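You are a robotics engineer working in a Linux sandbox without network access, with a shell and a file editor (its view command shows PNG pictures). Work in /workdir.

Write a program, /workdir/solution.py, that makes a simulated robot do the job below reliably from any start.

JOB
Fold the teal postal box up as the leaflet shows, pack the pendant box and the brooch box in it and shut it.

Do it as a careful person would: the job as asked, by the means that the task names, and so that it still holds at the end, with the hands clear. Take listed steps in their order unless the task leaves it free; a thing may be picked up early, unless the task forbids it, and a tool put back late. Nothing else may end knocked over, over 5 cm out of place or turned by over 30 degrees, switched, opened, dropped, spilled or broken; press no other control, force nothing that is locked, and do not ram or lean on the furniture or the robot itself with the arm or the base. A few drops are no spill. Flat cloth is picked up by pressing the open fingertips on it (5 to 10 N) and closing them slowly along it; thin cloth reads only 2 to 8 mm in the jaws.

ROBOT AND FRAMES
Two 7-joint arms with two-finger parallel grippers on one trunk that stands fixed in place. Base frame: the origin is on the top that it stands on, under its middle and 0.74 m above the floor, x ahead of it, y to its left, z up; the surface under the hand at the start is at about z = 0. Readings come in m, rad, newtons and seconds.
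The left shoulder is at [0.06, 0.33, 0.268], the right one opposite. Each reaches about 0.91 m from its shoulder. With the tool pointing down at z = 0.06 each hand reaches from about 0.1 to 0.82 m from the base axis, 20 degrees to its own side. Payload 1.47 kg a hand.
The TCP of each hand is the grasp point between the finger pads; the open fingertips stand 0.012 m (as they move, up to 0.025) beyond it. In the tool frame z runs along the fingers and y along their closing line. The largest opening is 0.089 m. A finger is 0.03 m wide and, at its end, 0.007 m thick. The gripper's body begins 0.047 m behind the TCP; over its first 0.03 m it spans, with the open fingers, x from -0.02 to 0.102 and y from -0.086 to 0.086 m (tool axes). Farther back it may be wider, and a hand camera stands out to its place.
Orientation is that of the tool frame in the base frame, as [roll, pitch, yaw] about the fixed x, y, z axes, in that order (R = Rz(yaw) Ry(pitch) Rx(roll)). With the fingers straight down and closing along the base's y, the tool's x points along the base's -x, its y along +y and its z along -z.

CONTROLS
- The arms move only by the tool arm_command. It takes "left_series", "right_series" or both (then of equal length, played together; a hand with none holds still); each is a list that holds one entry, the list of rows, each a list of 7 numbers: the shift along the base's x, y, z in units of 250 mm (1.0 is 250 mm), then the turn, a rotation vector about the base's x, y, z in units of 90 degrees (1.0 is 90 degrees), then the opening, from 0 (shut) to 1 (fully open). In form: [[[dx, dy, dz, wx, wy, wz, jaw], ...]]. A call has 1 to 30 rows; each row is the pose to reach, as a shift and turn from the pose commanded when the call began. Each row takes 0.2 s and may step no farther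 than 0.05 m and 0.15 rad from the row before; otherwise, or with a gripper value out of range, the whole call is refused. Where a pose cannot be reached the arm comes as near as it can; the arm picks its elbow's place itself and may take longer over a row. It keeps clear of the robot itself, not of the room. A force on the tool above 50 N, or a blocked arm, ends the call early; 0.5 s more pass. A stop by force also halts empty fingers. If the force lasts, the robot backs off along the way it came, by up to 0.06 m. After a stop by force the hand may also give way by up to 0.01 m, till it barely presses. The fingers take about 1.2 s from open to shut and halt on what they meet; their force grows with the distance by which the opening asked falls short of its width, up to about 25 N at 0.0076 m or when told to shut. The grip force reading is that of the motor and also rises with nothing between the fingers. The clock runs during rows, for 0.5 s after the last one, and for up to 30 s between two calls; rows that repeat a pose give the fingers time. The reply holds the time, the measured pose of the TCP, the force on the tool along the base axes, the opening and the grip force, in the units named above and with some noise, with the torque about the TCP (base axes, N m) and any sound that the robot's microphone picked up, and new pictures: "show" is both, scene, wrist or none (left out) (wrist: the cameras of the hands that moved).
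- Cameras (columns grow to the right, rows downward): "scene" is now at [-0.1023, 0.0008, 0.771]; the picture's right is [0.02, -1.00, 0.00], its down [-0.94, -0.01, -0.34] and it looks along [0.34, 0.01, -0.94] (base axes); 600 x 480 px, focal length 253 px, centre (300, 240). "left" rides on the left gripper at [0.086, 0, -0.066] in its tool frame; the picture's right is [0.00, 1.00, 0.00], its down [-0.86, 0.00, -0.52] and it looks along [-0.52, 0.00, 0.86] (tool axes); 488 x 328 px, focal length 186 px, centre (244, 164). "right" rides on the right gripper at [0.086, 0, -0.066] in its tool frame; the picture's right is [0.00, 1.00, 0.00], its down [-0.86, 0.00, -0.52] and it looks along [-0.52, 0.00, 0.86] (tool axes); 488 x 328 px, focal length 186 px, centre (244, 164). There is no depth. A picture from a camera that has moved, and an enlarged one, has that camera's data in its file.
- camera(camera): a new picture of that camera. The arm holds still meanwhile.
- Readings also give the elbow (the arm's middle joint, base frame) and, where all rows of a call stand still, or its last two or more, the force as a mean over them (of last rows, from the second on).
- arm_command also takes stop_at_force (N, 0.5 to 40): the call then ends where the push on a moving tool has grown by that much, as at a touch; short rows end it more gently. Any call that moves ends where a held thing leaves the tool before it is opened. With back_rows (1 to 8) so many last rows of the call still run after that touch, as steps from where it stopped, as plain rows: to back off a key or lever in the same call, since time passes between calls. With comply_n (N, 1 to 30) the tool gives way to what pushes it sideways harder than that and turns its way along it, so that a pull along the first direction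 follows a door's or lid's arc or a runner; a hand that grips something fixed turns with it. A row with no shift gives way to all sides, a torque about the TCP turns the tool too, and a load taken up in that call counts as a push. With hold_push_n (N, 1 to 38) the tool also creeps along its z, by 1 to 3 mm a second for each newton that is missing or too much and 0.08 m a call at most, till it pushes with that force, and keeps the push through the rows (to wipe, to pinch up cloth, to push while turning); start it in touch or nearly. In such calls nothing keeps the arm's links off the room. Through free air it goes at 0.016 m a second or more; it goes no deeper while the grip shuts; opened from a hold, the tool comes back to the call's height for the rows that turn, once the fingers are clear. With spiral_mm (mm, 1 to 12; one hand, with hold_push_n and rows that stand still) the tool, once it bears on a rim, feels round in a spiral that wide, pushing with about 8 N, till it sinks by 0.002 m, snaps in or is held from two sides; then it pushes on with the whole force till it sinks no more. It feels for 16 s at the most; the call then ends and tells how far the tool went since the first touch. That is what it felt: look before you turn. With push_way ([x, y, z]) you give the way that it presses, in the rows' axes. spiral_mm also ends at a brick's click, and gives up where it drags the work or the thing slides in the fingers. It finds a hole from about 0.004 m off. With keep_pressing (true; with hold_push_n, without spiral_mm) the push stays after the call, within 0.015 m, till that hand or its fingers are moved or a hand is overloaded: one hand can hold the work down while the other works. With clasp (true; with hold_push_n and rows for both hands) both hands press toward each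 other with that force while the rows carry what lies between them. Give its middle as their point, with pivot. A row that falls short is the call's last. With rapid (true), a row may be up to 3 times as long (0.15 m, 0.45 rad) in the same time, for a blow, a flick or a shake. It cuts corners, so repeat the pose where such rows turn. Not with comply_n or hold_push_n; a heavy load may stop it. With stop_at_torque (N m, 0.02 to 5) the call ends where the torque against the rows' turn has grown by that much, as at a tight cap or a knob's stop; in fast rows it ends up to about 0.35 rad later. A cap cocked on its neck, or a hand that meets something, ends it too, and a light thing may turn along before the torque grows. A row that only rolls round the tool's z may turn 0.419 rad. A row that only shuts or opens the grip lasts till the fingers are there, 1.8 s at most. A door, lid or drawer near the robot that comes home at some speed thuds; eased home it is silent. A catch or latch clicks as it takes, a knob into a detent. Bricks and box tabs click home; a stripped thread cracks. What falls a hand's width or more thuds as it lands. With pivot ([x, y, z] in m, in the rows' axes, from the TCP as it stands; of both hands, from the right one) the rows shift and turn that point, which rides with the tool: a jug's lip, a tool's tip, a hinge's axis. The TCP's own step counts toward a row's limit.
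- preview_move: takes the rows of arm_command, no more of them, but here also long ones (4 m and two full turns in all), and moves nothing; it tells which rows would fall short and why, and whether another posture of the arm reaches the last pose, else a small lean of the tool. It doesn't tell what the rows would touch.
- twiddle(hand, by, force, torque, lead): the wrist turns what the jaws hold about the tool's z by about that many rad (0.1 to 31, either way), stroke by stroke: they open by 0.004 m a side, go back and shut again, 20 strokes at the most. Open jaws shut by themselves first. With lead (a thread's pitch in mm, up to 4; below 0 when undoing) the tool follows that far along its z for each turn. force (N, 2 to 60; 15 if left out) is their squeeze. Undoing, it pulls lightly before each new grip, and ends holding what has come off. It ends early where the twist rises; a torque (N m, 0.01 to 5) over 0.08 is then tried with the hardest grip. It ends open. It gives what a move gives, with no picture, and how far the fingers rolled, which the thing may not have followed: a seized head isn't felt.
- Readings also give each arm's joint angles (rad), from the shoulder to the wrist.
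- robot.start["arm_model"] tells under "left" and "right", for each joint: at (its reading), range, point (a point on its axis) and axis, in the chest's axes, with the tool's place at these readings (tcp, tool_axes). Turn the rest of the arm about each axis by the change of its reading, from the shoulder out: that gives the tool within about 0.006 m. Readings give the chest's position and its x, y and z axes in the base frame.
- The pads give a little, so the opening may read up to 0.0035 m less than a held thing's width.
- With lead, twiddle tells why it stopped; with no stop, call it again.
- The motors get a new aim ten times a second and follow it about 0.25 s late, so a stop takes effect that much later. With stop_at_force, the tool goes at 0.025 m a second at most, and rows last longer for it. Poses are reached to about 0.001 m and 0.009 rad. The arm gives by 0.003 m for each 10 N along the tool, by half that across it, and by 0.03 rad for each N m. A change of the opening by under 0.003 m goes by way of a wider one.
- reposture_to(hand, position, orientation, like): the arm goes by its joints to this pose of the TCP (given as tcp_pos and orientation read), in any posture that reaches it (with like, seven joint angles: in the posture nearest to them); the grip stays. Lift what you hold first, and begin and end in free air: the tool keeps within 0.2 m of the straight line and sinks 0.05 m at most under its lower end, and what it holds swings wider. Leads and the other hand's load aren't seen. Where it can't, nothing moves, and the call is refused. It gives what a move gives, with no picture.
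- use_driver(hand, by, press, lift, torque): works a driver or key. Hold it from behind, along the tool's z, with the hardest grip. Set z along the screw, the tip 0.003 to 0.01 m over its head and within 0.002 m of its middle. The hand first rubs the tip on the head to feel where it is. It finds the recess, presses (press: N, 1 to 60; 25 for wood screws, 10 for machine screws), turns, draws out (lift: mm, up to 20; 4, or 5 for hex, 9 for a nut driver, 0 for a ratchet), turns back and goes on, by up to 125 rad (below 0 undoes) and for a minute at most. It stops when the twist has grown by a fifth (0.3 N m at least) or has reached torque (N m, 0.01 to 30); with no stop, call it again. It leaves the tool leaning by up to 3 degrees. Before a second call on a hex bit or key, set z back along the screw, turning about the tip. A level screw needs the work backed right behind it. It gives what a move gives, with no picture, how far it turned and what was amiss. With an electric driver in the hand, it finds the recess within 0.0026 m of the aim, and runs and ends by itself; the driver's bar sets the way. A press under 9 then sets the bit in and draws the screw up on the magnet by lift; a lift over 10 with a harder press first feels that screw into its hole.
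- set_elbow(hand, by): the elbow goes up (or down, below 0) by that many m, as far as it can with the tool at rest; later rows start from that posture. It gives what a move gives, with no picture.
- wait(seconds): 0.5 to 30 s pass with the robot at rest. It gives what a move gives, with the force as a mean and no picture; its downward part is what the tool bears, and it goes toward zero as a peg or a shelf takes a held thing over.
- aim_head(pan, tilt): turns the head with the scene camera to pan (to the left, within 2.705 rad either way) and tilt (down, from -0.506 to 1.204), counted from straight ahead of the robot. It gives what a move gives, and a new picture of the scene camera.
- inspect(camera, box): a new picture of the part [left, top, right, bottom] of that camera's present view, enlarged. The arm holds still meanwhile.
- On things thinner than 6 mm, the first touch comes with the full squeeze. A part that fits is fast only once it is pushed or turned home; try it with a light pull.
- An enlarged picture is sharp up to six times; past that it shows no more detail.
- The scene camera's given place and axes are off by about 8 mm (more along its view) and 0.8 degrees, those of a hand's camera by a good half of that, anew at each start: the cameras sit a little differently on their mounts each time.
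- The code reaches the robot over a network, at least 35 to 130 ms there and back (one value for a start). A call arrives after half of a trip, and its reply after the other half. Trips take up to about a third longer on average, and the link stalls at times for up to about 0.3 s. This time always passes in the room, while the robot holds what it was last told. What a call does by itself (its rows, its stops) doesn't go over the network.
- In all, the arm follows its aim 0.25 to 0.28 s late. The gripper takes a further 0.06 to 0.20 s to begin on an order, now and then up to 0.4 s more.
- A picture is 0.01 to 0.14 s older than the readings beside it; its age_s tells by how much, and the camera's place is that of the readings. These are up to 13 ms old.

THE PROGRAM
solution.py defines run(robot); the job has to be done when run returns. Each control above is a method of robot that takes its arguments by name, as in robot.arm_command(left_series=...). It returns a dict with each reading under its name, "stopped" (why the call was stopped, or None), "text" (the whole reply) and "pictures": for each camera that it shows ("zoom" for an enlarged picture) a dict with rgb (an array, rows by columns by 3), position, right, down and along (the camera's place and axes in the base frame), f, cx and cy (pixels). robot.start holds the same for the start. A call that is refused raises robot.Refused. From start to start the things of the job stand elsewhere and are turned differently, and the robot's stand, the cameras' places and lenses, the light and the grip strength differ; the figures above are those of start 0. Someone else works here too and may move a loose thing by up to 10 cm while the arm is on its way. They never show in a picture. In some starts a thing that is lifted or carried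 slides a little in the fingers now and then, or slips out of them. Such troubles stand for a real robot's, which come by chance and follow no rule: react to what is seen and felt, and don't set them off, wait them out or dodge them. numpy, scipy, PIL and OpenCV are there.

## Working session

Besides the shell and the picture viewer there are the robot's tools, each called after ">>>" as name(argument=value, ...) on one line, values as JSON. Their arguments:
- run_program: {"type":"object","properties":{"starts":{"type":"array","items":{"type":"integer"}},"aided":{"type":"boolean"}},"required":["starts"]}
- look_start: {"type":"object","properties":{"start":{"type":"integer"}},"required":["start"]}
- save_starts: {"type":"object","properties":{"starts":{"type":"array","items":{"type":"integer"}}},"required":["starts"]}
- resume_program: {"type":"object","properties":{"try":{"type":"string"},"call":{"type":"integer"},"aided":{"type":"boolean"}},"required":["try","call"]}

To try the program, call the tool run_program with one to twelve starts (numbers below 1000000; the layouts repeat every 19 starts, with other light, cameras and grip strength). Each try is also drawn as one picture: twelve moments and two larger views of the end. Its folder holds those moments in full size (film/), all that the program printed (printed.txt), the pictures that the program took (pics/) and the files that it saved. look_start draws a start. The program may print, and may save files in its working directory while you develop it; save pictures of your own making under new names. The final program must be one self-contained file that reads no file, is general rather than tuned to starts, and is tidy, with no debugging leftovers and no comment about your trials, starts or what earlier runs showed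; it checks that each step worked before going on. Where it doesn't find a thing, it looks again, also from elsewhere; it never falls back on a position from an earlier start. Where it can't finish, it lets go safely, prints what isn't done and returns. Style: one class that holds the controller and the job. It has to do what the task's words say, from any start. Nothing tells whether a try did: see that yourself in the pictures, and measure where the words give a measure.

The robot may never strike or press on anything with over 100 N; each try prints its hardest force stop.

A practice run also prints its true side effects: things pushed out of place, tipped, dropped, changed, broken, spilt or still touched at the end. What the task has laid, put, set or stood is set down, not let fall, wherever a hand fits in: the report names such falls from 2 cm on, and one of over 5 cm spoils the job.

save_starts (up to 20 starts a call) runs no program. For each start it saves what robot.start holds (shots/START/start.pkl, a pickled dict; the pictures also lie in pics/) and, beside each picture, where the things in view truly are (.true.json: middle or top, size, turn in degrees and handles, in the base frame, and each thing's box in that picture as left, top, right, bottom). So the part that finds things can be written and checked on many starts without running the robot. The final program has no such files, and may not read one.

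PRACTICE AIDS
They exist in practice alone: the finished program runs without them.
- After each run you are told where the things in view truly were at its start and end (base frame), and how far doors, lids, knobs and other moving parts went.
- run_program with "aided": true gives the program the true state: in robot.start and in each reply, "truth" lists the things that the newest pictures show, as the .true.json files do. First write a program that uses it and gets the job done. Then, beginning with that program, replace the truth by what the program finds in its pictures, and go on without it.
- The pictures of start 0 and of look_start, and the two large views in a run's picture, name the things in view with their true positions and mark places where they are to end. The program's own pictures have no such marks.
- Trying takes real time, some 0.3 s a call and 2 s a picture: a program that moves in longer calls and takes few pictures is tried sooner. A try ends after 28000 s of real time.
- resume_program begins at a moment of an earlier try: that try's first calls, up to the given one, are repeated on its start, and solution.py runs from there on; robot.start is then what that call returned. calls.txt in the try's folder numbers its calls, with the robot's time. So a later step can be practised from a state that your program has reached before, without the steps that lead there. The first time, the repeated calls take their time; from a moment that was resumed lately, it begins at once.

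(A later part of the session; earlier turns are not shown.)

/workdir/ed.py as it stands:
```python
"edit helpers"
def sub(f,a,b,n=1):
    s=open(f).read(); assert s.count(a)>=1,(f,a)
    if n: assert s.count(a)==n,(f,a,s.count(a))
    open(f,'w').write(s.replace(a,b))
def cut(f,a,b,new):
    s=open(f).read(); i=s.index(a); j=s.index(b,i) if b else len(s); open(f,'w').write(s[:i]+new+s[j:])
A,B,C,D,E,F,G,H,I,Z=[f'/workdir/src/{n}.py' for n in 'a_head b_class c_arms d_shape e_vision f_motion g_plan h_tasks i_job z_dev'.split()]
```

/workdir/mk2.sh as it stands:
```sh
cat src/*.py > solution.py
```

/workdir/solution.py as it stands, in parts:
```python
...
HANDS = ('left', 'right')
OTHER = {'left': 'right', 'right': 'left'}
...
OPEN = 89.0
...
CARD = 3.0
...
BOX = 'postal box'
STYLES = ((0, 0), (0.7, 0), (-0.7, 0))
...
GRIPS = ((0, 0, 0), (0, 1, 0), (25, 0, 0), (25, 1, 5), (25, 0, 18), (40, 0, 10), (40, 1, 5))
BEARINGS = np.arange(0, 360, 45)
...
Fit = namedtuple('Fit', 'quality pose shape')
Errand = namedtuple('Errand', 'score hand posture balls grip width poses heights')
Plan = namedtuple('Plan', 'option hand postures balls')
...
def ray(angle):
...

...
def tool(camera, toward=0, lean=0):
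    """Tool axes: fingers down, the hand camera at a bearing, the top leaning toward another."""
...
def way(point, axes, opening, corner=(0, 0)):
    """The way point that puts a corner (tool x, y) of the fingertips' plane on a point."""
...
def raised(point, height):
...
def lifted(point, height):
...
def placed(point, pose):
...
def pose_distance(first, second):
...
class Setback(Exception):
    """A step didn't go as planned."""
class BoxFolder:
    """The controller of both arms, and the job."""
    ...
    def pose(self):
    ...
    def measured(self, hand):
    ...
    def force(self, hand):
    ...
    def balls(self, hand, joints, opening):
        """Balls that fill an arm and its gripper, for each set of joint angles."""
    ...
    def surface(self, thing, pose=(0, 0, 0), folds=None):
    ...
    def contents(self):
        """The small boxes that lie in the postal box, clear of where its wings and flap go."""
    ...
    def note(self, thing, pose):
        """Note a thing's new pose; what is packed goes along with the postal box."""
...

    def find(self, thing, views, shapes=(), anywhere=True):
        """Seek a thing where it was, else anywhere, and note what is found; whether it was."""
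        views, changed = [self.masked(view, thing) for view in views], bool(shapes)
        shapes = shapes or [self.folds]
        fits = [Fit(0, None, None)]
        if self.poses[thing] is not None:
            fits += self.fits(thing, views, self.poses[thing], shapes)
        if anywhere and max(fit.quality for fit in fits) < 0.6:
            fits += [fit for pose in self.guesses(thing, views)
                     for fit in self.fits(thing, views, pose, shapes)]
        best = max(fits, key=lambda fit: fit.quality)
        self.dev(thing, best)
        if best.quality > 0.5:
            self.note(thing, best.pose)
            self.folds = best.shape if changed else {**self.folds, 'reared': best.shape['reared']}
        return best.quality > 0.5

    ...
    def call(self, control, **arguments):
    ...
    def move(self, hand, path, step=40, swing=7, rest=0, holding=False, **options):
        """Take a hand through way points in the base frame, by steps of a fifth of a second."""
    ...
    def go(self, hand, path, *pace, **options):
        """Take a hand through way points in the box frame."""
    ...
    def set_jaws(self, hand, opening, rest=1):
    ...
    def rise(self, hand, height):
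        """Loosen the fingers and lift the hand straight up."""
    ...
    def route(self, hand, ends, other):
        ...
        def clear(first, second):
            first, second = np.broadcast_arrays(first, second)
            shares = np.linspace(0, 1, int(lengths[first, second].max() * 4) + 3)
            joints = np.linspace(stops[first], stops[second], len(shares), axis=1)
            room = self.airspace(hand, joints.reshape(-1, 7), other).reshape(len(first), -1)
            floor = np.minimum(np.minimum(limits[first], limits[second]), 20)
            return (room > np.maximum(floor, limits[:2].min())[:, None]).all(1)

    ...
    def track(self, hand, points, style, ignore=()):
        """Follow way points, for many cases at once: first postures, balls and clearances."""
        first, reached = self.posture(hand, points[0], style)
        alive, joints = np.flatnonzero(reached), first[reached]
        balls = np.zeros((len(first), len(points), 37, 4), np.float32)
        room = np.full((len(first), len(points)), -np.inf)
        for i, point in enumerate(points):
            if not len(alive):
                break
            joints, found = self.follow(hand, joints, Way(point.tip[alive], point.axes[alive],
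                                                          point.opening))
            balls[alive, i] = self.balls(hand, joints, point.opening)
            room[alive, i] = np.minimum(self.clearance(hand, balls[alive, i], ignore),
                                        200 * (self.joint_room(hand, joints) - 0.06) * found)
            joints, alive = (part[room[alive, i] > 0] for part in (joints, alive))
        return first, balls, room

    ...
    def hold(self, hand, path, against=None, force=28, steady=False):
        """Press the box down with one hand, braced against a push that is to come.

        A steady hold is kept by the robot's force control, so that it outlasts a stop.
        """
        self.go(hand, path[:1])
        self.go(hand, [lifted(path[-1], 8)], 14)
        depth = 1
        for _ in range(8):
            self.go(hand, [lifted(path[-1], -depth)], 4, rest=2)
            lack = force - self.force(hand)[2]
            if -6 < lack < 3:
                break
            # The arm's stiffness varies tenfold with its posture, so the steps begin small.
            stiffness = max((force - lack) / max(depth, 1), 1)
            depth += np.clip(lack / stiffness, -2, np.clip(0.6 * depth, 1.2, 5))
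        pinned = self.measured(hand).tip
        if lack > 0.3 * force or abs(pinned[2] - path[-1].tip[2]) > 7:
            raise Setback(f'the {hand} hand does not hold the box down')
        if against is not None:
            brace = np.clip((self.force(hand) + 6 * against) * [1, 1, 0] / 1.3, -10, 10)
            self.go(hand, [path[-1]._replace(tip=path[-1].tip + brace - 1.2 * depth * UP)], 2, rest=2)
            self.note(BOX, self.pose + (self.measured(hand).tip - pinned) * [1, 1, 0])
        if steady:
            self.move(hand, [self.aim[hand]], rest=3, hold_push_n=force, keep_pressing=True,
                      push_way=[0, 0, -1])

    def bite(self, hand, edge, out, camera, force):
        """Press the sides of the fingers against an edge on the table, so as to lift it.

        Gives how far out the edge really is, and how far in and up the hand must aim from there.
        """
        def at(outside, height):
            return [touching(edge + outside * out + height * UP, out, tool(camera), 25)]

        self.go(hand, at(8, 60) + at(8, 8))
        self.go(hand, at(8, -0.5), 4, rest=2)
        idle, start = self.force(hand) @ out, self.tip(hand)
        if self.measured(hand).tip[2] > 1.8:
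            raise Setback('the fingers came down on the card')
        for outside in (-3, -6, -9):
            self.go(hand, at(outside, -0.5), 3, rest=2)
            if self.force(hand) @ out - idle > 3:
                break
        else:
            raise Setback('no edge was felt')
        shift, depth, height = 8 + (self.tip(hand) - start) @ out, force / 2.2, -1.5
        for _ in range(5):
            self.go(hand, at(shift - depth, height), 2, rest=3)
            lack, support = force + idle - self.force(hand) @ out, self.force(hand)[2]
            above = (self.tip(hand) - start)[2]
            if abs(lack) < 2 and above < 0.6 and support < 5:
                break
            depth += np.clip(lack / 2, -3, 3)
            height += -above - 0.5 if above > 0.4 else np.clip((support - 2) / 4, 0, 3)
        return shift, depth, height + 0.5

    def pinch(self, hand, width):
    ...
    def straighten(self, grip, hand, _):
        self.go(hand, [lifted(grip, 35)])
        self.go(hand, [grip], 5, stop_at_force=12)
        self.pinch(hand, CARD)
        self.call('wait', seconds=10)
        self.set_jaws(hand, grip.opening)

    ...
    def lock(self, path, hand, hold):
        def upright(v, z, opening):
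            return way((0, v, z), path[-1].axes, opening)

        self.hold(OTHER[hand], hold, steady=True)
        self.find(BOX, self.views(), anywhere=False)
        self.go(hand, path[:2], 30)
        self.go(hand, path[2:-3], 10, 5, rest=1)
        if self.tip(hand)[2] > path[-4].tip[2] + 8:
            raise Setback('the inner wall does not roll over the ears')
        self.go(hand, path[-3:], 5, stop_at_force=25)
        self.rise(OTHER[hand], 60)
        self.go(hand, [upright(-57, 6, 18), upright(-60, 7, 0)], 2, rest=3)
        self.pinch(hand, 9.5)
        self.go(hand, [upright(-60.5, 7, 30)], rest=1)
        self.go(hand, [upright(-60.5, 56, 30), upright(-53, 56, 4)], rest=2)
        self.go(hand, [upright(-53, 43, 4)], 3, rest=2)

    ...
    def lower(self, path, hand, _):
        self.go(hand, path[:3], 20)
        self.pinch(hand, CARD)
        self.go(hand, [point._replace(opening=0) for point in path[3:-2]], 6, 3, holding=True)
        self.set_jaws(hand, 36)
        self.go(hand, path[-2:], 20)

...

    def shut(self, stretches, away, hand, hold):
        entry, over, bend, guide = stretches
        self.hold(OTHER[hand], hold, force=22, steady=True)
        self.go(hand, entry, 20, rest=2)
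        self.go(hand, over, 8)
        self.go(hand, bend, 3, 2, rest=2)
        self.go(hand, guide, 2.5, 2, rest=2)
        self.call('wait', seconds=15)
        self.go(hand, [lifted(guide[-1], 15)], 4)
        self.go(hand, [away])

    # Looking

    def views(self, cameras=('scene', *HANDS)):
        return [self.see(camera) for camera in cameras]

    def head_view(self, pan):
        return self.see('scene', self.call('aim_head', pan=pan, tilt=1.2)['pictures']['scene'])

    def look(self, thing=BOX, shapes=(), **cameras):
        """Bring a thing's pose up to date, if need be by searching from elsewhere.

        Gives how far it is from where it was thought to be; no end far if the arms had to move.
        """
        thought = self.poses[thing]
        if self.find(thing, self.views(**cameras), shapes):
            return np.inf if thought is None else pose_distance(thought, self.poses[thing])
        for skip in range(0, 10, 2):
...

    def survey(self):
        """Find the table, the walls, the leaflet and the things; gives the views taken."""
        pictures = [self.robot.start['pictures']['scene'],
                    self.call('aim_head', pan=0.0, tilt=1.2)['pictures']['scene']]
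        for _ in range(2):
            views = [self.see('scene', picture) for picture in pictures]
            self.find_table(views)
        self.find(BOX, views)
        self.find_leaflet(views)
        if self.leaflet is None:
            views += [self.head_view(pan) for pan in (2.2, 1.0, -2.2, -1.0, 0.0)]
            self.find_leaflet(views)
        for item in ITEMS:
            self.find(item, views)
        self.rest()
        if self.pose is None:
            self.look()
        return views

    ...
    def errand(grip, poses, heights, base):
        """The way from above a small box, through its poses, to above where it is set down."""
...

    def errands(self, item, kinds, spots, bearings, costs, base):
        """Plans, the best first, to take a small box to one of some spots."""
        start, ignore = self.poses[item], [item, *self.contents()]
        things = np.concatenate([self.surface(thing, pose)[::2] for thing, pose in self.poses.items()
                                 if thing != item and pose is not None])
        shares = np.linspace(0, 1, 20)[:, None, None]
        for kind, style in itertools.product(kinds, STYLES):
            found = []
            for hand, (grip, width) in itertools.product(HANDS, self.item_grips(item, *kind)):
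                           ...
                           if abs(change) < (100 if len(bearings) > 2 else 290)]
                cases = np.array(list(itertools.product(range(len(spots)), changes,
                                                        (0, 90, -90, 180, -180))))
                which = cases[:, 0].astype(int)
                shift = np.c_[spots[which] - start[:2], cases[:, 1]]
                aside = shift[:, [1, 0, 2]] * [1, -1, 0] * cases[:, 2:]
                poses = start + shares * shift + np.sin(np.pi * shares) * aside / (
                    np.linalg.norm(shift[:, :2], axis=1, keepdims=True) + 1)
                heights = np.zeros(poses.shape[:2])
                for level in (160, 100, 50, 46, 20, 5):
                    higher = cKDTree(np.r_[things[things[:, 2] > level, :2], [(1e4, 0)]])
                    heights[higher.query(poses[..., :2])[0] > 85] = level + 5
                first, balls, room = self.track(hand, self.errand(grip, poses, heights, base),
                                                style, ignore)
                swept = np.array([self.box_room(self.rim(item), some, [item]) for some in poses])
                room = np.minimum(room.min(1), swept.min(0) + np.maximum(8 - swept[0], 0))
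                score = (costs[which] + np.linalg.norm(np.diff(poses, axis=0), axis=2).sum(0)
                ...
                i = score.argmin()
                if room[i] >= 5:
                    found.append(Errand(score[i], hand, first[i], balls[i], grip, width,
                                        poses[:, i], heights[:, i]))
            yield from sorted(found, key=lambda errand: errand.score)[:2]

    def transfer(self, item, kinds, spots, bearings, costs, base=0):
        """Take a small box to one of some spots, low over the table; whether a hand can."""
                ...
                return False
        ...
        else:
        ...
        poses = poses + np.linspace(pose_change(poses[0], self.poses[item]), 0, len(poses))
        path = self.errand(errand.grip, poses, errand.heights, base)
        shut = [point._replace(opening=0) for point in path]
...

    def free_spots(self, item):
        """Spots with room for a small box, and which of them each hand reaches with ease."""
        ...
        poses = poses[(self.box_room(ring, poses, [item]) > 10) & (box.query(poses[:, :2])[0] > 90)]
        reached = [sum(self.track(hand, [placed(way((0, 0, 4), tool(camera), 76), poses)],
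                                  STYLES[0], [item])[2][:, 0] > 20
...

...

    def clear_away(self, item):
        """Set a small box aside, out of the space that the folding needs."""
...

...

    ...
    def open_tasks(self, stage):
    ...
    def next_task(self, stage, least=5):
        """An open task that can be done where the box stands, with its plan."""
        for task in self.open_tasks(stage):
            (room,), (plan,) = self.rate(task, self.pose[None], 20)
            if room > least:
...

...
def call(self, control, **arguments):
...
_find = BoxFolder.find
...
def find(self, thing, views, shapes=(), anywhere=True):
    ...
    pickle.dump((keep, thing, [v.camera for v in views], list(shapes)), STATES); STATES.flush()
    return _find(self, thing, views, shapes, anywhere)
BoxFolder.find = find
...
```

View /workdir/runs/075_start25/film.png

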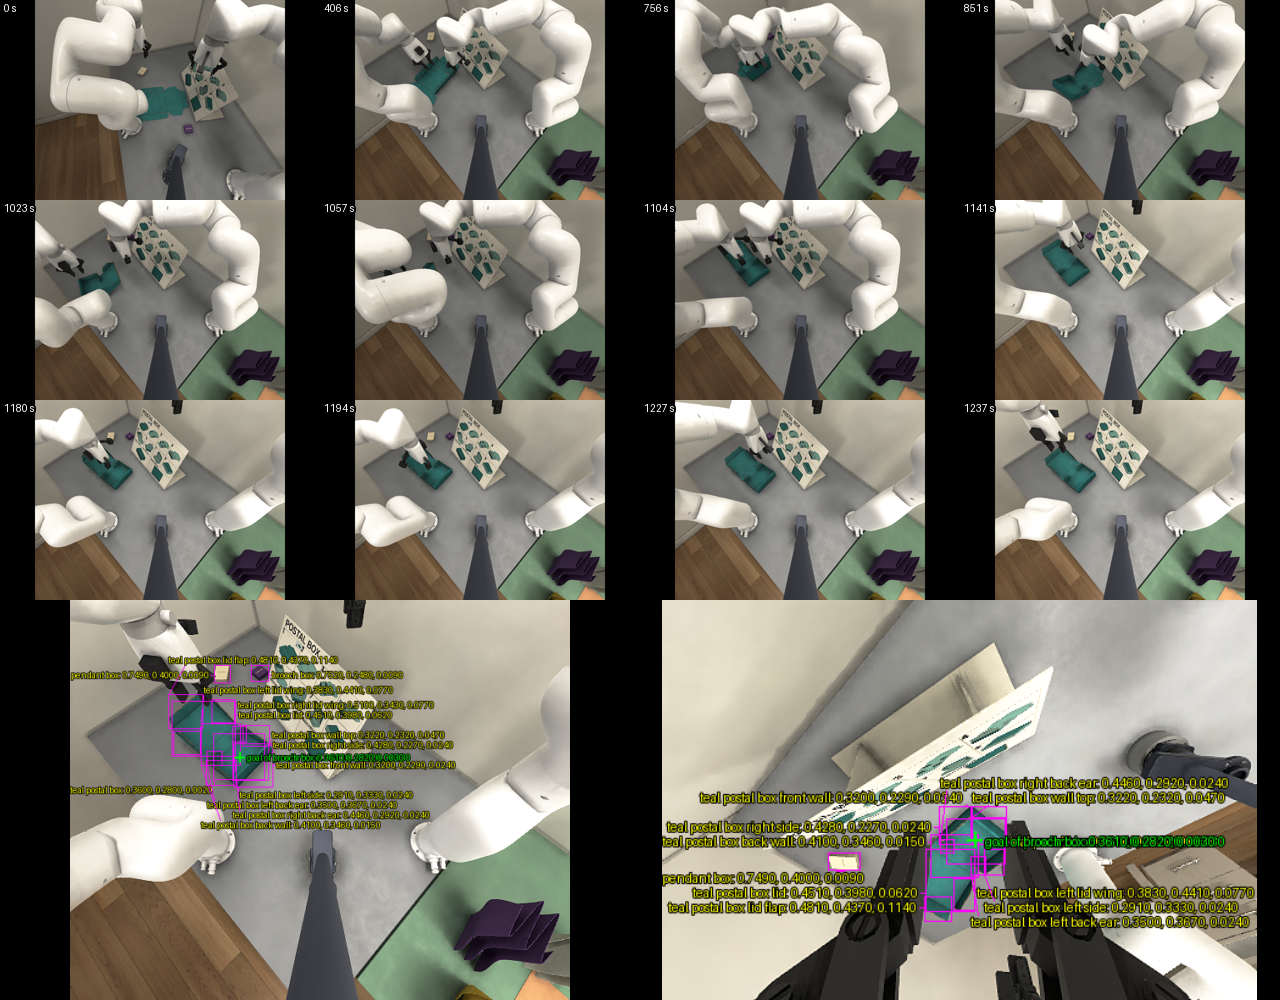

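```bash
cd /workdir && grep -A16 "curl the front" runs/075_start21/log.txt | head -32 | cut -c1-170; echo; for r in runs/07[25]_*; do echo -n "$r: "; grep -A3 "^lock the front" $r/log.txt | grep postal | head -2 | awk '{printf "%s %s | ", $3, $4}'; echo; done; echo; grep -n "setback\|STOP" runs/075_start23/log.txt | cut -c1-140; grep -B1 -A22 "pack the pendant" runs/075_start23/log.txt | head -30 | cut -c1-120
```

```text
curl the front wall with the right hand
   [300] postal  q0.86 320,-187,389 err 0.4 -1.4 0.3
   STOP 320 stopped in row 4 (right hand): the force on the tool changed by as muc [-0.2, 1.8, 3.7] [0.8, 0.0, 0.1]
   [326] postal  q0.88 321,-189,389 err 0.3 -1.1 -0.7 wt=13(8)
  setback: the right hand was stopped: stopped in row 4 (right hand): the force on the tool changed by as much as was asked; the commanded pose now lies on the row's line
curl the front wall with the right hand
   [331] postal  q0.87 321,-189,389 err 0.4 -1.1 -0.7
   [358] postal  q0.87 322,-190,389 err 0.2 -0.8 -0.6 fw=50(47) ls=76(74) rs=79
lock the front wall with the right hand
   [367] postal  q0.80 322,-190,389 err 0.1 -0.8 -0.6
   [379] postal  q0.82 322,-192,389 err 0.0 -0.9 0.4
   [390] postal  q0.65 310,-174,390 err 0.8 -1.1 0.6 wt=49 ls=83 rs=86(84)
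  setback: the fingers closed to 34 mm, not to 10 mm
lock the front wall with the right hand
   [395] postal  q0.81 310,-174,389 err -0.1 -0.9 0.3
   [407] postal  q0.82 310,-174,389 err 0.1 -0.7 0.3
   STOP 410 stopped in row 3 (right hand): the held thing left the tool; the comma [-3.0, 5.2, 28.5] [-0.6, 1.1, 1.7]
   ! 418 heard: click, click
   [423] postal  q0.84 311,-175,389 err -1.3 -1.4 -0.9 fw=91(89) wt=84(81) iw=97 ls=92(89)
   [424] brooch  q0.96 250,-497,45 err -2.4 1.0 -0.3
   shift from [ 311. -175.  389.] to [ 336. -200.  399.]
   [430] postal  q0.86 311,-173,389 err -0.2 0.2 -0.9

runs/072_start0: q0.74 302,92,-188 | q0.76 302,91,-188 | 
runs/072_start1: q0.75 297,55,176 | q0.78 297,55,176 | 
runs/072_start14: q0.67 415,266,148 | q0.72 415,267,148 | 
runs/072_start17: q0.70 287,158,176 | q0.68 287,158,176 | 
runs/072_start18: q0.76 289,-68,1 | q0.75 289,-69,1 | 
runs/072_start3: q0.79 433,228,132 | q0.81 435,231,132 | 
runs/075_start19: q0.73 302,-213,22 | q0.70 302,-214,22 | 
runs/075_start21: q0.80 322,-190,389 | q0.82 322,-192,389 | 
runs/075_start23: q0.74 232,208,122 | q0.76 232,211,122 | 
runs/075_start24: q0.76 284,-13,11 | q0.75 284,-13,11 | 
runs/075_start25: q0.77 358,233,-46 | q0.78 359,234,-46 | 
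runs/075_start26: q0.78 215,43,67 | q0.78 216,43,67 | 
runs/075_start27: q0.73 270,-58,100 | q0.73 270,-57,100 | 
runs/075_start28: q0.65 324,-211,205 | q0.61 326,-212,205 | 

101:  setback: the fingers closed to 0 mm, not to 50 mm
111:   STOP 743 stopped in row 17 (right hand): the held thing left the tool; the comm [-1.1, 1.5, 20.1] [1.5, 2.3, 0.7]
   [584] postal  q0.69 232,259,172 err 2.0 -0.8 0.3 fl=55(48)
pack the pendant box with the right hand
   [592] postal  q0.66 232,258,172 err 1.0 0.3 -0.3
   [602] pendant q0.78 253,503,0 err 0.5 2.0 0.1
   [614] pendant q1.00 249,-48,-45 err 0.5 0.9 0.2
   [619] pendant q0.76 249,-49,-45 err -0.4 -0.0 0.3
   [631] pendant q0.71 260,256,-99 err -2.3 1.6 0.2
   [635] postal  q0.68 233,258,172 err 0.7 0.1 -0.3
   [636] brooch  q0.89 302,402,-90 err 1.8 3.2 0.2
   shift from [233. 258. 172.] to [233. 233. 162.]
   [642] postal  q0.68 231,258,172 err 2.2 0.7 0.0 fl=55(48)
   [651] postal  q0.66 231,232,162 err 1.7 0.6 0.1
pack the brooch box with the right hand
   [657] postal  q0.65 231,233,162 err 2.2 0.2 0.3
   [663] brooch  q1.00 299,400,-90 err -1.1 1.2 0.3
   [669] brooch  q0.83 229,432,0 err -1.6 0.5 0.0
   [673] postal  q0.71 233,233,162 err 0.1 -0.2 -0.3 fl=44(48) lbe=91(86)
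  setback: the fingers closed to 0 mm, not to 50 mm
pack the brooch box with the right hand
   [680] postal  q0.64 231,233,162 err 2.1 0.0 0.2 fl=52(48)
   [688] brooch  q0.75 230,431,-0 err -0.9 0.1 -0.1
   [700] brooch  q0.73 300,-51,0 err -0.9 -0.1 0.1
   [707] brooch  q0.75 301,-49,0 err 0.4 1.8 0.2
   [719] brooch  q0.95 192,247,72 err 2.1 0.2 0.4
```

```bash
cd /workdir && awk '$1>=301 && $1<=356' runs/075_start21/trace.txt | cut -c1-135; echo; n=$(grep -A1 "curl the" runs/075_start19/log.txt | grep -o '\[[0-9]*\]' | head -1 | tr -d '[]'); awk -v a=$n '$1>=a+9 && $1<a+27' runs/075_start19/trace.txt | cut -c1-135
```

```text
301 l [ -0.9  38.3 108.7] w25 [ 0.4 -0.5  0.2] [-0.1  0.3  0.3] 1.10 0.34 0.02 1.89 -0.01 0.92 1.62
302 l [ 0.  37.5 11.5] w25 [ 0.1 -0.6  0.5] [ 0.7 -0.3  0.2] 1.09 0.51 0.02 1.95 -0.02 0.69 1.63
303 l [-0.3 37.   3.3] w25 [-0.3  0.5  2. ] [ 0.   0.7 -0.5] 1.09 0.53 0.02 1.95 -0.02 0.67 1.63
304 l [-0.3 36.9  3.2] w25 [-0.2  2.1  3.9] [0.4 0.  0.6] 1.09 0.53 0.02 1.94 -0.02 0.67 1.63
305 l [-0.3 36.7  3.1] w25 [0.9 2.2 6.3] [-0.2  1.1 -0.4] 1.09 0.53 0.02 1.94 -0.02 0.67 1.63
306 l [-0.3 36.6  3.2] w26 [-0.7  3.   9.2] [-0.4  0.3  0.7] 1.09 0.53 0.02 1.94 -0.02 0.67 1.63
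307 l [-0.2 36.   3. ] w26 [ 0.3  6.6 16.1] [0.3 0.2 0.6] 1.09 0.53 0.02 1.94 -0.02 0.67 1.63
308 l [-0.4 34.1  2.7] w27 [ 1.2  9.1 24.4] [-0.4 -0.1  0.5] 1.09 0.54 0.02 1.93 -0.02 0.68 1.63
309 l [-0.4 33.8  2.7] w27 [ 1.2  8.  26.4] [ 0.1 -0.3  0.3] 1.09 0.54 0.02 1.93 -0.02 0.68 1.63
310 l [-0.4 33.5  2.6] w27 [-0.5 11.8 31.5] [ 0.4 -0.2  0.6] 1.09 0.54 0.02 1.93 -0.01 0.68 1.62
311 r [   0.1 -182.2   10.1] w25 [ 0.6  9.8 31.4] [0.7 1.2 0.1] -0.03 0.02 -0.02 2.68 0.01 0.44 1.01
312 r [  -0.3 -181.3    0.7] w25 [-0.2  9.9 31.3] [0.8 0.9 0.2] -0.02 0.05 -0.02 2.69 0.01 0.40 1.01
313 r [   1.  -175.5    1.5] w26 [-0.5  8.9 31.5] [-1.7 -9.6  1.5] -0.01 0.04 -0.02 2.70 -0.01 0.39 1.04
314 r [   1.  -175.5    1.2] w26 [-1.3  9.6 31.4] [ -2.1 -10.1   0.3] -0.01 0.04 -0.02 2.70 -0.01 0.39 1.04
315 r [  -0.7 -130.4   56.4] w25 [-0.2  7.1 30.6] [-0.2  0.  -0.2] 0.03 -0.13 -0.05 2.65 0.26 0.74 0.84
316 r [  -0.6 -121.7   58.1] w25 [-0.2  7.8 31.2] [ 0.6  0.4 -0.2] 0.04 -0.13 -0.06 2.64 0.29 0.78 0.82
317 r [ -0.3 -49.2  56.4] w25 [ 0.6  6.6 30.4] [-0.1  0.   0.5] 0.12 -0.18 0.01 2.72 0.46 0.79 0.84
318 r [  -1.8 -164.3   64.9] w25 [-0.4  6.5 30. ] [ 0.6  0.5 -0.3] -0.03 -0.02 -0.14 2.49 0.33 0.92 0.65
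319 r [  -0.9 -180.5    4.6] w25 [ 0.8  6.9 30.5] [0.5 0.2 0.5] -0.01 0.04 -0.04 2.69 0.01 0.41 1.01
320 r [  -0.7 -175.7    4.8] w25 [0.7 1.7 3.7] [ 0.7 -0.4  0.1] -0.00 0.03 -0.03 2.70 0.00 0.41 1.03
322 r [  -0.1 -174.6  100.4] w31 [-0.4 -0.3  2.2] [ 0.7 -0.4  0.1] -0.01 -0.26 -0.02 2.63 -0.01 0.76 1.04
323 l [  1.8  33.  106.8] w30 [ 0.5 -0.4 -0.2] [ 0.2 -0.1 -0.8] 1.08 0.35 0.03 1.87 -0.01 0.91 1.62
332 l [ -0.2  37.6 108.6] w24 [-0.8  0.1  0.3] [-0.4 -0.3  0.5] 1.09 0.34 0.03 1.88 -0.01 0.91 1.63
333 l [ 0.1 38.6 10.4] w24 [-0.1 -1.   0. ] [ 0.2  0.8 -0.4] 1.08 0.51 0.03 1.95 -0.02 0.68 1.64
334 l [ 0.  37.7  3.3] w24 [-0.3  1.   4.2] [0.3 0.3 0.9] 1.08 0.53 0.03 1.94 -0.02 0.67 1.64
335 l [-0.  37.6  3.2] w24 [-0.6  2.6  5.5] [-0.6  0.1 -0.3] 1.08 0.53 0.03 1.94 -0.02 0.67 1.64
336 l [ 0.  37.1  3.2] w24 [0.8 2.3 6.3] [-0.3  0.3  0.6] 1.08 0.53 0.03 1.94 -0.02 0.67 1.64
337 l [-0.  36.8  3. ] w24 [-0.8  2.4  9.2] [0.3 0.6 0.1] 1.08 0.53 0.03 1.94 -0.02 0.67 1.64
338 l [-0.  36.4  2.8] w25 [-0.5  5.8 15.5] [ 0.   0.9 -0.1] 1.08 0.53 0.03 1.94 -0.02 0.67 1.64
339 l [ 0.  35.8  2.7] w25 [ 1.3  7.6 23.3] [-0.1 -0.8 -0.1] 1.08 0.53 0.03 1.94 -0.02 0.67 1.64
340 l [-0.  35.3  2.6] w26 [ 1.3 11.2 27.6] [-0.4 -0.7 -0.3] 1.08 0.54 0.02 1.93 -0.02 0.67 1.64
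341 l [ 0.  35.   2.6] w26 [ 1.8  9.  34.1] [-1.1 -0.1 -0.1] 1.08 0.53 0.02 1.94 -0.02 0.66 1.64
342 r [  -0.8 -181.7    8.7] w25 [ 0.4  8.4 33.2] [ 0.3 -0.9  0.2] -0.02 0.03 -0.04 2.68 0.00 0.43 1.01
343 r [  -0.  -180.8    0.3] w25 [ 0.7  7.5 33. ] [0.6 0.6 2.9] -0.01 0.06 -0.03 2.68 0.01 0.40 1.01
344 r [  -0.3 -174.1    0.4] w25 [ 0.   7.8 33. ] [-1.2 -7.4  0.6] -0.00 0.05 -0.03 2.70 -0.01 0.39 1.03
345 r [  -0.3 -174.1    0.3] w25 [-0.   7.3 32.2] [-2.3 -5.6  4.2] -0.00 0.05 -0.03 2.70 -0.00 0.39 1.03
346 r [   0.  -124.1   57.2] w25 [ 0.3  7.1 32.9] [ 0.9 -2.5 -0.5] 0.04 -0.12 -0.07 2.63 0.28 0.77 0.82
347 r [   0.3 -122.1   58.4] w25 [ 0.4  5.5 33.2] [-0.5 -2.3 -0.1] 0.04 -0.12 -0.07 2.63 0.29 0.78 0.81
348 r [  1.1 -56.   61.2] w26 [ 0.4 11.9 34.2] [ -4.  -14.    8.5] 0.12 -0.18 -0.01 2.70 0.44 0.81 0.83
349 r [  -0.4 -165.3   65.7] w25 [ 0.6  7.4 32.4] [-0.2 -0.3  0.2] -0.02 -0.01 -0.16 2.48 0.34 0.93 0.64
350 r [   0.9 -181.9    4.5] w25 [ 1.2  6.6 33. ] [0.4 0.1 0. ] 0.00 0.05 -0.05 2.68 0.00 0.41 1.01
351 r [   0.4 -141.4    4.4] w25 [ 0.3  6.6 31.5] [-0.1  0.2  0.3] 0.05 -0.01 0.00 2.75 -0.01 0.40 1.12
352 r [ -0.3 -97.1  38.5] w25 [ 0.8  6.8 32.7] [-0.6 -1.4  0.8] 0.12 -0.18 0.05 2.79 0.06 0.54 1.18
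353 r [  -1.4 -160.9   15.6] w30 [-0.3  6.5 32.4] [-0.4 -0.8  0.2] 0.03 -0.03 -0.03 2.72 -0.01 0.45 1.06
354 r [   2.9 -159.1  101. ] w36 [ 0.6  6.6 31.5] [-0.7 -0.6  0.4] 0.03 -0.27 -0.02 2.64 -0.01 0.77 1.08
355 l [  0.9  40.9 109.4] w30 [ 0.2  1.4 -1.2] [-0.1 -0.2  0.2] 1.07 0.33 0.04 1.89 -0.01 0.92 1.63

319 l [ 0.2 34.4  2.8] w26 [-0.6 10.5 29.2] [ 0.1 -0.1  0.3] 1.15 0.58 -0.00 1.86 0.00 0.70 1.53
320 l [ 0.2 34.4  2.9] w26 [ 1.8  6.2 31.7] [-0.2  0.1  1.6] 1.15 0.57 -0.00 1.87 -0.00 0.69 1.53
321 r [   1.2 -182.5    6.8] w25 [ 1.3  6.  32.6] [ 0.2 -0.3 -1. ] -0.17 -0.06 0.00 2.80 0.00 0.40 1.02
322 r [   1.3 -182.2    0.2] w25 [ 1.2  7.1 30.5] [-0.5  0.1  3.4] -0.17 -0.03 0.00 2.80 0.00 0.37 1.02
323 r [   0.6 -175.8    0.5] w25 [ 1.5  7.  31.2] [ -0.9 -11.4  -0.1] -0.16 -0.05 0.01 2.82 -0.02 0.36 1.06
324 r [   0.6 -175.7    0.5] w25 [ 0.9  7.4 32.3] [  0.1 -12.2   0.7] -0.16 -0.05 0.01 2.82 -0.02 0.36 1.06
325 r [   0.4 -130.3   57.2] w25 [ 0.8  7.4 33.2] [-0.4 -2.1  1.2] -0.07 -0.25 -0.06 2.77 0.24 0.74 0.87
326 r [   0.3 -121.5   58.4] w25 [ 1.5  7.2 31.8] [ 0.  -2.9 -0.2] -0.06 -0.25 -0.08 2.76 0.28 0.78 0.84
327 r [  0.1 -50.2  57.7] w25 [ 0.6  5.  32.5] [-1.2 -2.   3.6] 0.04 -0.30 -0.02 2.83 0.45 0.80 0.87
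328 r [   0.2 -164.2   64.5] w25 [ 1.3  6.8 32.8] [-0.3  0.3 -0.2] -0.12 -0.12 -0.19 2.61 0.32 0.90 0.67
329 r [  -0.9 -179.8    3.7] w25 [ 0.6  6.2 32. ] [-0.1  0.3  0.4] -0.14 -0.06 -0.02 2.81 0.01 0.39 1.02
330 r [   0.  -141.4    3.7] w25 [ 1.3  6.4 32.5] [-1.2 -0.4 -0.5] -0.09 -0.11 0.04 2.87 0.02 0.38 1.12
331 r [ -0.2 -98.7  38.2] w25 [ 1.4  6.8 31.8] [-1.9 -3.1 -0.7] -0.01 -0.30 0.10 2.90 0.09 0.55 1.20
332 r [   0.7 -159.1   15.8] w30 [ 1.7  7.  32. ] [0.1 1.1 0.8] -0.12 -0.13 0.02 2.84 0.01 0.43 1.08
333 r [  -0.  -159.4   99.9] w36 [ 0.5  6.4 31.8] [ 0.1 -0.3  0.4] -0.12 -0.42 0.02 2.77 0.01 0.79 1.08
334 l [ -0.4  41.7 111.1] w30 [0.1 0.2 0.5] [ 0.3 -0.1  0.5] 1.15 0.37 0.01 1.84 -0.00 0.94 1.53
```

```bash
cd /workdir && cp -r src old/src_075 && cat > /tmp/e1.py <<'EOF'
import sys; sys.path.insert(0,'/workdir')
from ed import *
# hold: guarded descent, look afterwards
sub(H,"""        self.go(hand, [lifted(path[-1], 8)], 14)
        depth = 1
""","""        self.go(hand, [lifted(path[-1], 8)], 5, stop_at_force=12)
        depth = 1
""")
sub(H,"""                      push_way=[0, 0, -1])

""","""                      push_way=[0, 0, -1])
        if self.box_has_moved():
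            raise Setback(f'the box is not in its place under the {hand} hand')

""")
sub(H,"""        self.find(BOX, self.views(), anywhere=False)
""","")
sub(E,"def find(self, thing, views, shapes=(), anywhere=True):","def find(self, thing, views, shapes=()):")
sub(E,"if anywhere and max(fit","if max(fit")
sub(Z,"def find(self, thing, views, shapes=(), anywhere=True):","def find(self, thing, views, shapes=()):")
sub(Z,"return _find(self, thing, views, shapes, anywhere)","return _find(self, thing, views, shapes)")
sub(I,"""    def survey(self):""","""    def box_has_moved(self):
        \"\"\"Look at the box with the arms as they are; whether it is seen to be elsewhere.\"\"\"
        thought = self.pose
        return self.find(BOX, self.views()) and pose_distance(thought, self.pose) > 8

    def survey(self):""")
# bite: true touchdown
sub(H,"""        self.go(hand, at(8, -0.5), 4, rest=2)
""","""        for height in (-0.5, -1.5):
            self.go(hand, at(8, height), 4, rest=2)
            if self.force(hand)[2] > 2:
                break
""")
# lower: guarded entry
sub(H,"""        self.go(hand, path[:3], 20)
        self.pinch(hand, CARD)""","""        self.go(hand, path[:1])
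        self.go(hand, path[1:3], 5, stop_at_force=12)
        self.pinch(hand, CARD)""")
sub(H,"""        self.go(hand, [lifted(grip, 35)])
        self.go(hand, [grip], 5, stop_at_force=12)""","""        self.go(hand, [raised(grip, 100)])
        self.go(hand, [grip], 5, stop_at_force=12)""")
# shut
cut(H,"    def shut(self, stretches, away, hand, hold):",None,'''    def shut(self, stretches, away, hand, hold):
        entry, over, bend, guide = stretches
        self.hold(OTHER[hand], hold, force=22, steady=True)
        self.go(hand, entry, 20, rest=2)
        try:
            self.go(hand, over, 5, stop_at_force=20)
            self.tuck(hand, bend, guide)
        except Setback:
            self.go(hand, [*over[::-1], *entry[::-1]], 10)
            raise
        self.call('wait', seconds=15)
        self.go(hand, [lifted(guide[-1], 15)], 4)
        self.go(hand, [away])

    def tuck(self, hand, bend, guide):
        """Bend the flap and guide it in; farther in, if it lands on the front wall."""
        for inward in (0, 5, 10):
            self.go(hand, bend, 3, 2, rest=2)
            path = [point._replace(tip=point.tip + (0, inward, 0)) for point in guide[:3]]
            try:
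                return self.go(hand, path + guide[3:], 2.5, 2, rest=2, stop_at_force=15)
            except Setback:
                self.go(hand, [path[0], *bend[::-1]], 4, 3)
        raise Setback('the flap does not go in')


''')
# transfer
cut(I,"    def errands(self, item","        shares = np.linspace",'''    def carry_heights(self, item, poses):
        """How high a small box must be held to clear the other things, and no higher."""
        things = np.concatenate([self.surface(thing, pose)[::2] for thing, pose in self.poses.items()
                                 if thing != item and pose is not None])
        heights = np.full(poses.shape[:-1], 165)
        for level in (100, 50, 46, 20, 5):
            higher = cKDTree(np.r_[things[things[:, 2] > level, :2], [(1e4, 0)]])
            heights[higher.query(poses[..., :2])[0] > 85] = level + 5
        return heights

    def errands(self, item, kinds, spots, bearings, costs, base):
        """Plans, the best first, to take a small box to one of some spots."""
        start, ignore = self.poses[item], [item, *self.contents()]
''')
cut(I,"                heights = np.zeros(poses.shape[:2])","                first, balls, room","""                heights = self.carry_heights(item, poses)
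""")
sub(I,"""                    found.append(Errand(score[i], hand, first[i], balls[i], grip, width,
                                        poses[:, i], heights[:, i]))""",
"""                    found.append(Errand(score[i], hand, first[i], balls[i], grip, width, poses[:, i]))""")
sub(A,"grip width poses heights'","grip width poses'")
cut(I,"        path = self.errand(errand.grip, poses, errand.heights, base)","    def free_spots",'''        grip = placed(errand.grip, poses[0])
        try:
            self.move(hand, [lifted(grip, 95)])
            self.move(hand, [grip], 5, rest=1, stop_at_force=15)
            self.pinch(hand, errand.width)
            if not self.convey(item, errand, poses, base):
                self.convey(item, errand, poses[::-1], 0)
                raise Setback(f'the place for the {item} has changed')
        finally:
            self.set_jaws(hand, min(self.measured(hand).opening + 8, OPEN))
            self.rise(hand, 100)
            self.set_jaws(hand, OPEN)
            self.look(item, cameras=[hand])
        return True

    def convey(self, item, errand, poses, base):
        """Carry a gripped small box through poses and set it down; whether its place is free."""
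        hand, heights = errand.hand, self.carry_heights(item, poses)
        path = self.errand(errand.grip._replace(opening=0), poses, heights, base)
        self.move(hand, path[2:-2], 25, 6, holding=True)
        self.note(item, poses[-1])
        self.pinch(hand, errand.width)
        if base and self.box_has_moved():
            return False
        try:
            self.move(hand, [lifted(path[-2], 10)], 5, holding=True, stop_at_force=10)
        except Setback:
            self.aim[hand] = self.aim[hand]._replace(opening=0)
            self.move(hand, path[-3:-2], 10)
            self.find(BOX, self.views())
            return False
        self.move(hand, path[-2:-1], 3, rest=2, holding=True)
        return True

''')
cut(I,"        reached = [sum(self.track(","    def clear_away",'''        reached = []
        for hand in HANDS:
            rooms = [self.track(hand, [placed(way((0, 0, z), tool(camera), 76), poses)
                                       for z in (100, 4)], STYLES[0], [item])[2].min(1)
                     for camera in (0, 90, 180, 270)]
            far = np.linalg.norm(poses[:, :2] - self.arms[hand]['points'][0, :2], axis=1)
            reached.append((np.sort(rooms, 0)[-2] > 20) & (far < 680))
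        return poses[:, :2], np.array(reached)

    def deliver(self, item, kinds, goals, *details):
        """Transfer a small box; where no hand can, by way of a spot that is easier to reach."""
        if self.transfer(item, kinds, goals, *details):
            return
        spots, reached = self.free_spots(item)
        hands = reached.sum(0) * (np.linalg.norm(spots - self.poses[item][:2], axis=1) > 40)
        spots = spots[hands >= hands.max(initial=1)]
        costs = 2 * cKDTree(goals).query(spots)[0]
        best = np.argsort(costs)[:25]
        if not (len(best) and self.transfer(item, GRIPS, spots[best], BEARINGS, costs[best])
                and self.transfer(item, kinds, goals, *details)):
            raise Setback(f'no hand can take the {item} where it is to go')

''')
sub(I,"""        for task in self.open_tasks(stage):
            (room,)""","""        for task in sorted(self.open_tasks(stage), key=lambda task: self.tries[task.name] // 2):
            (room,)""")
EOF
python3 /tmp/e1.py && sh mk2.sh && python3 -c "import ast;ast.parse(open('/workdir/solution.py').read())" && grep -n "STOP" runs/075_start19/log.txt | cut -c1-100
```

```text
53:   STOP 360 stopped in row 3 (right hand): the held thing left the tool; the comma [-3.3, 7.1, 27
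```

```bash
cd /workdir && cat > hack1.py <<'EOF'

_moved = BoxFolder.box_has_moved
def moved(self):
    import inspect
    who = [f.function for f in inspect.stack()[1:3]]
    r = _moved(self)
    if who[0] == 'convey' and not hasattr(self, 'h1'):
        self.h1 = 1; return True
    if who[1] == 'shut' and not hasattr(self, 'h2'):
        self.h2 = 1; self.poses[BOX] = self.pose + np.r_[-9 * ray(self.pose[2] + 90), 0]
    return r
BoxFolder.box_has_moved = moved
EOF
sh mk2.sh; cat hack1.py >> solution.py
```

```text
(no output)
```

>>> run_program(starts=[25], aided=true)

```text
start 25: the program ran to its end; ended at 1825 s after 1024 calls; force stops 2, the hardest at 55 N; side effects: none; picture: runs/077_start25/film.png
truly, at the start (base frame, m): teal postal box middle [0.257, 0.312, 0.002], turned -145.0 degrees; pendant box middle [0.481, 0.516, 0.009], turned 93.0 degrees; teal postal box inside top [0.258, 0.311, 0.003], turned -145.0 degrees; brooch box middle [0.203, 0.004, 0.009], turned 125.0 degrees; postal box leaflet middle [0.499, 0.026, 0.133], turned -144.0 degrees; teal postal box left side middle [0.347, 0.375, 0.002], turned to 0.0 degrees (shut 90.0, open 0.0); teal postal box left front ear middle [0.295, 0.448, 0.002], turned to -0.0 degrees (shut 90.0, open 0.0); teal postal box lid flap middle [0.398, 0.112, 0.002], turned to 0.0 degrees (shut 90.0, open 0.0); teal postal box left back ear middle [0.396, 0.304, 0.002], turned to 0.0 degrees (shut 90.0, open 0.0); teal postal box lid middle [0.354, 0.175, 0.002], turned to -0.0 degrees (shut 90.0, open 0.0); teal postal box right lid wing middle [0.275, 0.116, 0.002], turned to 0.0 degrees (shut 90.0, open 0.0); teal postal box front wall middle [0.207, 0.383, 0.002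], turned to -0.0 degrees (shut 90.0, open 0.0); teal postal box wall top middle [0.192, 0.404, 0.002], turned to -0.0 degrees (shut 90.0, open 0.0); teal postal box inner wall middle [0.178, 0.425, 0.002], turned to -0.0 degrees (shut 90.0, open 0.0); teal postal box back wall middle [0.307, 0.241, 0.002], turned to -0.0 degrees (shut 90.0, open 0.0); teal postal box left lid wing middle [0.436, 0.229, 0.002], turned to 0.0 degrees (shut 90.0, open 0.0)
truly, at the end (base frame, m): teal postal box middle [0.407, 0.328, 0.002], turned -24.0 degrees; pendant box middle [0.374, 0.338, 0.012], turned -114.0 degrees; teal postal box inside top [0.408, 0.33, 0.003], turned -24.0 degrees; brooch box middle [0.442, 0.308, 0.012], turned 156.0 degrees; teal postal box wall top middle [0.382, 0.272, 0.047], turned to 84.3 degrees (shut 90.0, open 0.0); teal postal box front wall middle [0.381, 0.269, 0.024], turned to 89.4 degrees (shut 90.0, open 0.0); teal postal box inner wall middle [0.384, 0.276, 0.025], turned to 94.7 degrees (shut 90.0, open 0.0); teal postal box left side middle [0.328, 0.363, 0.024], turned to 89.0 degrees (shut 90.0, open 0.0); teal postal box right side middle [0.487, 0.293, 0.024], turned to 89.0 degrees (shut 90.0, open 0.0); teal postal box left back ear middle [0.376, 0.409, 0.024], turned to 87.8 degrees (shut 90.0, open 0.0); teal postal box right back ear middle [0.488, 0.36, 0.024], turned to 87.1 degrees (shut 90.0, open 0.0); teal postal box back wall middle [0.442, 0.407, 0.006], turned to 11.1 degrees (shut 90.0, open 0.0); teal postal box left lid wing middle [0.378, 0.468, 0.074], turned to 84.7 degrees (shut 90.0, open 0.0); teal postal box lid middle [0.46, 0.447, 0.065], turned to 57.0 degrees (shut 90.0, open 0.0); teal postal box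 right lid wing middle [0.531, 0.4, 0.074], turned to 84.4 degrees (shut 90.0, open 0.0); teal postal box lid flap middle [0.476, 0.483, 0.115], turned to -82.4 degrees (shut 90.0, open 0.0)
truly, parts that move: teal postal box left side turns from 90 (shut) to 0 (open) degrees: 0 at the start, 0 to 136.1 on the way, 89 at the end; teal postal box left front ear turns from 90 (shut) to 0 (open) degrees: -0 at the start, -3.5 to 162.7 on the way, 89.6 at the end; teal postal box lid flap turns from 90 (shut) to 0 (open) degrees: 0 at the start, -140 to 94.4 on the way, -82.4 at the end; teal postal box left back ear turns from 90 (shut) to 0 (open) degrees: 0 at the start, -3.5 to 166.4 on the way, 87.8 at the end; teal postal box lid turns from 90 (shut) to 0 (open) degrees: -0 at the start, -0.3 to 102.9 on the way, 57 at the end; teal postal box right lid wing turns from 90 (shut) to 0 (open) degrees: 0 at the start, 0 to 169.4 on the way, 84.4 at the end; teal postal box front wall turns from 90 (shut) to 0 (open) degrees: -0 at the start, -0 to 90.6 on the way, 89.4 at the end; teal postal box wall top turns from 90 (shut) to 0 (open) degrees: -0 at the start, -0 to 97.7 on the way, 84.3 at the end
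  setback: the place for the pendant box has changed
   STOP 722 stopped in row 14 (left hand): the force on the tool changed by as muc [-7.3, -0.3, 15.7] [-2.1, -4.3, 20.4]
   STOP 764 stopped in row 11 (left hand): the force on the tool changed by as muc [-4.3, 1.1, 10.3] [-1.2, -0.8, 20.6]
   STOP 817 stopped in row 15 (left hand): the force on the tool changed by as muc [-0.1, 1.1, 1.5] [-2.0, -7.7, 21.8]
  setback: the left hand was stopped: stopped in row 15 (left hand): the force on the tool changed by as much as was asked; the commanded pose now lies on the row's line, as far along as the tool got
   STOP 862 stopped in row 20 (left hand): the force on the tool changed by as muc [-0.4, 0.5, 3.3] [-2.7, -7.5, 21.5]
  setback: the left hand was stopped: stopped in row 20 (left hand): the force on the tool changed by as much as was asked; the commanded pose now lies on the row's line, as far along as the tool got
   STOP 904 stopped in row 20 (left hand): the force on the tool changed by as muc [0.8, 1.6, 0.4] [-1.2, -7.7, 22.1]
   STOP 906 stopped in row 7 (left hand): the force on the tool passed its limit a [-1.1, 0.0, 5.1] [2.1, -2.1, 4.9]
   STOP 932 stopped in row 6 (left hand): the force on the tool changed by as much [-0.7, -0.8, 0.6] [-1.2, -5.9, 20.4]
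   STOP 983 stopped in row 7 (left hand): the force on the tool changed by as much [0.9, 1.8, 4.0] [-2.7, -9.3, 21.6]
   STOP 985 stopped in row 6 (left hand): the force on the tool passed its limit a [-0.9, 1.6, 4.2] [-1.5, -2.0, 5.8]
   STOP 1014 stopped in row 10 (left hand): the force on the tool changed by as muc [1.5, 2.7, 5.5] [-4.4, -9.2, 22.9]
Not done: could not shut the lid.
```

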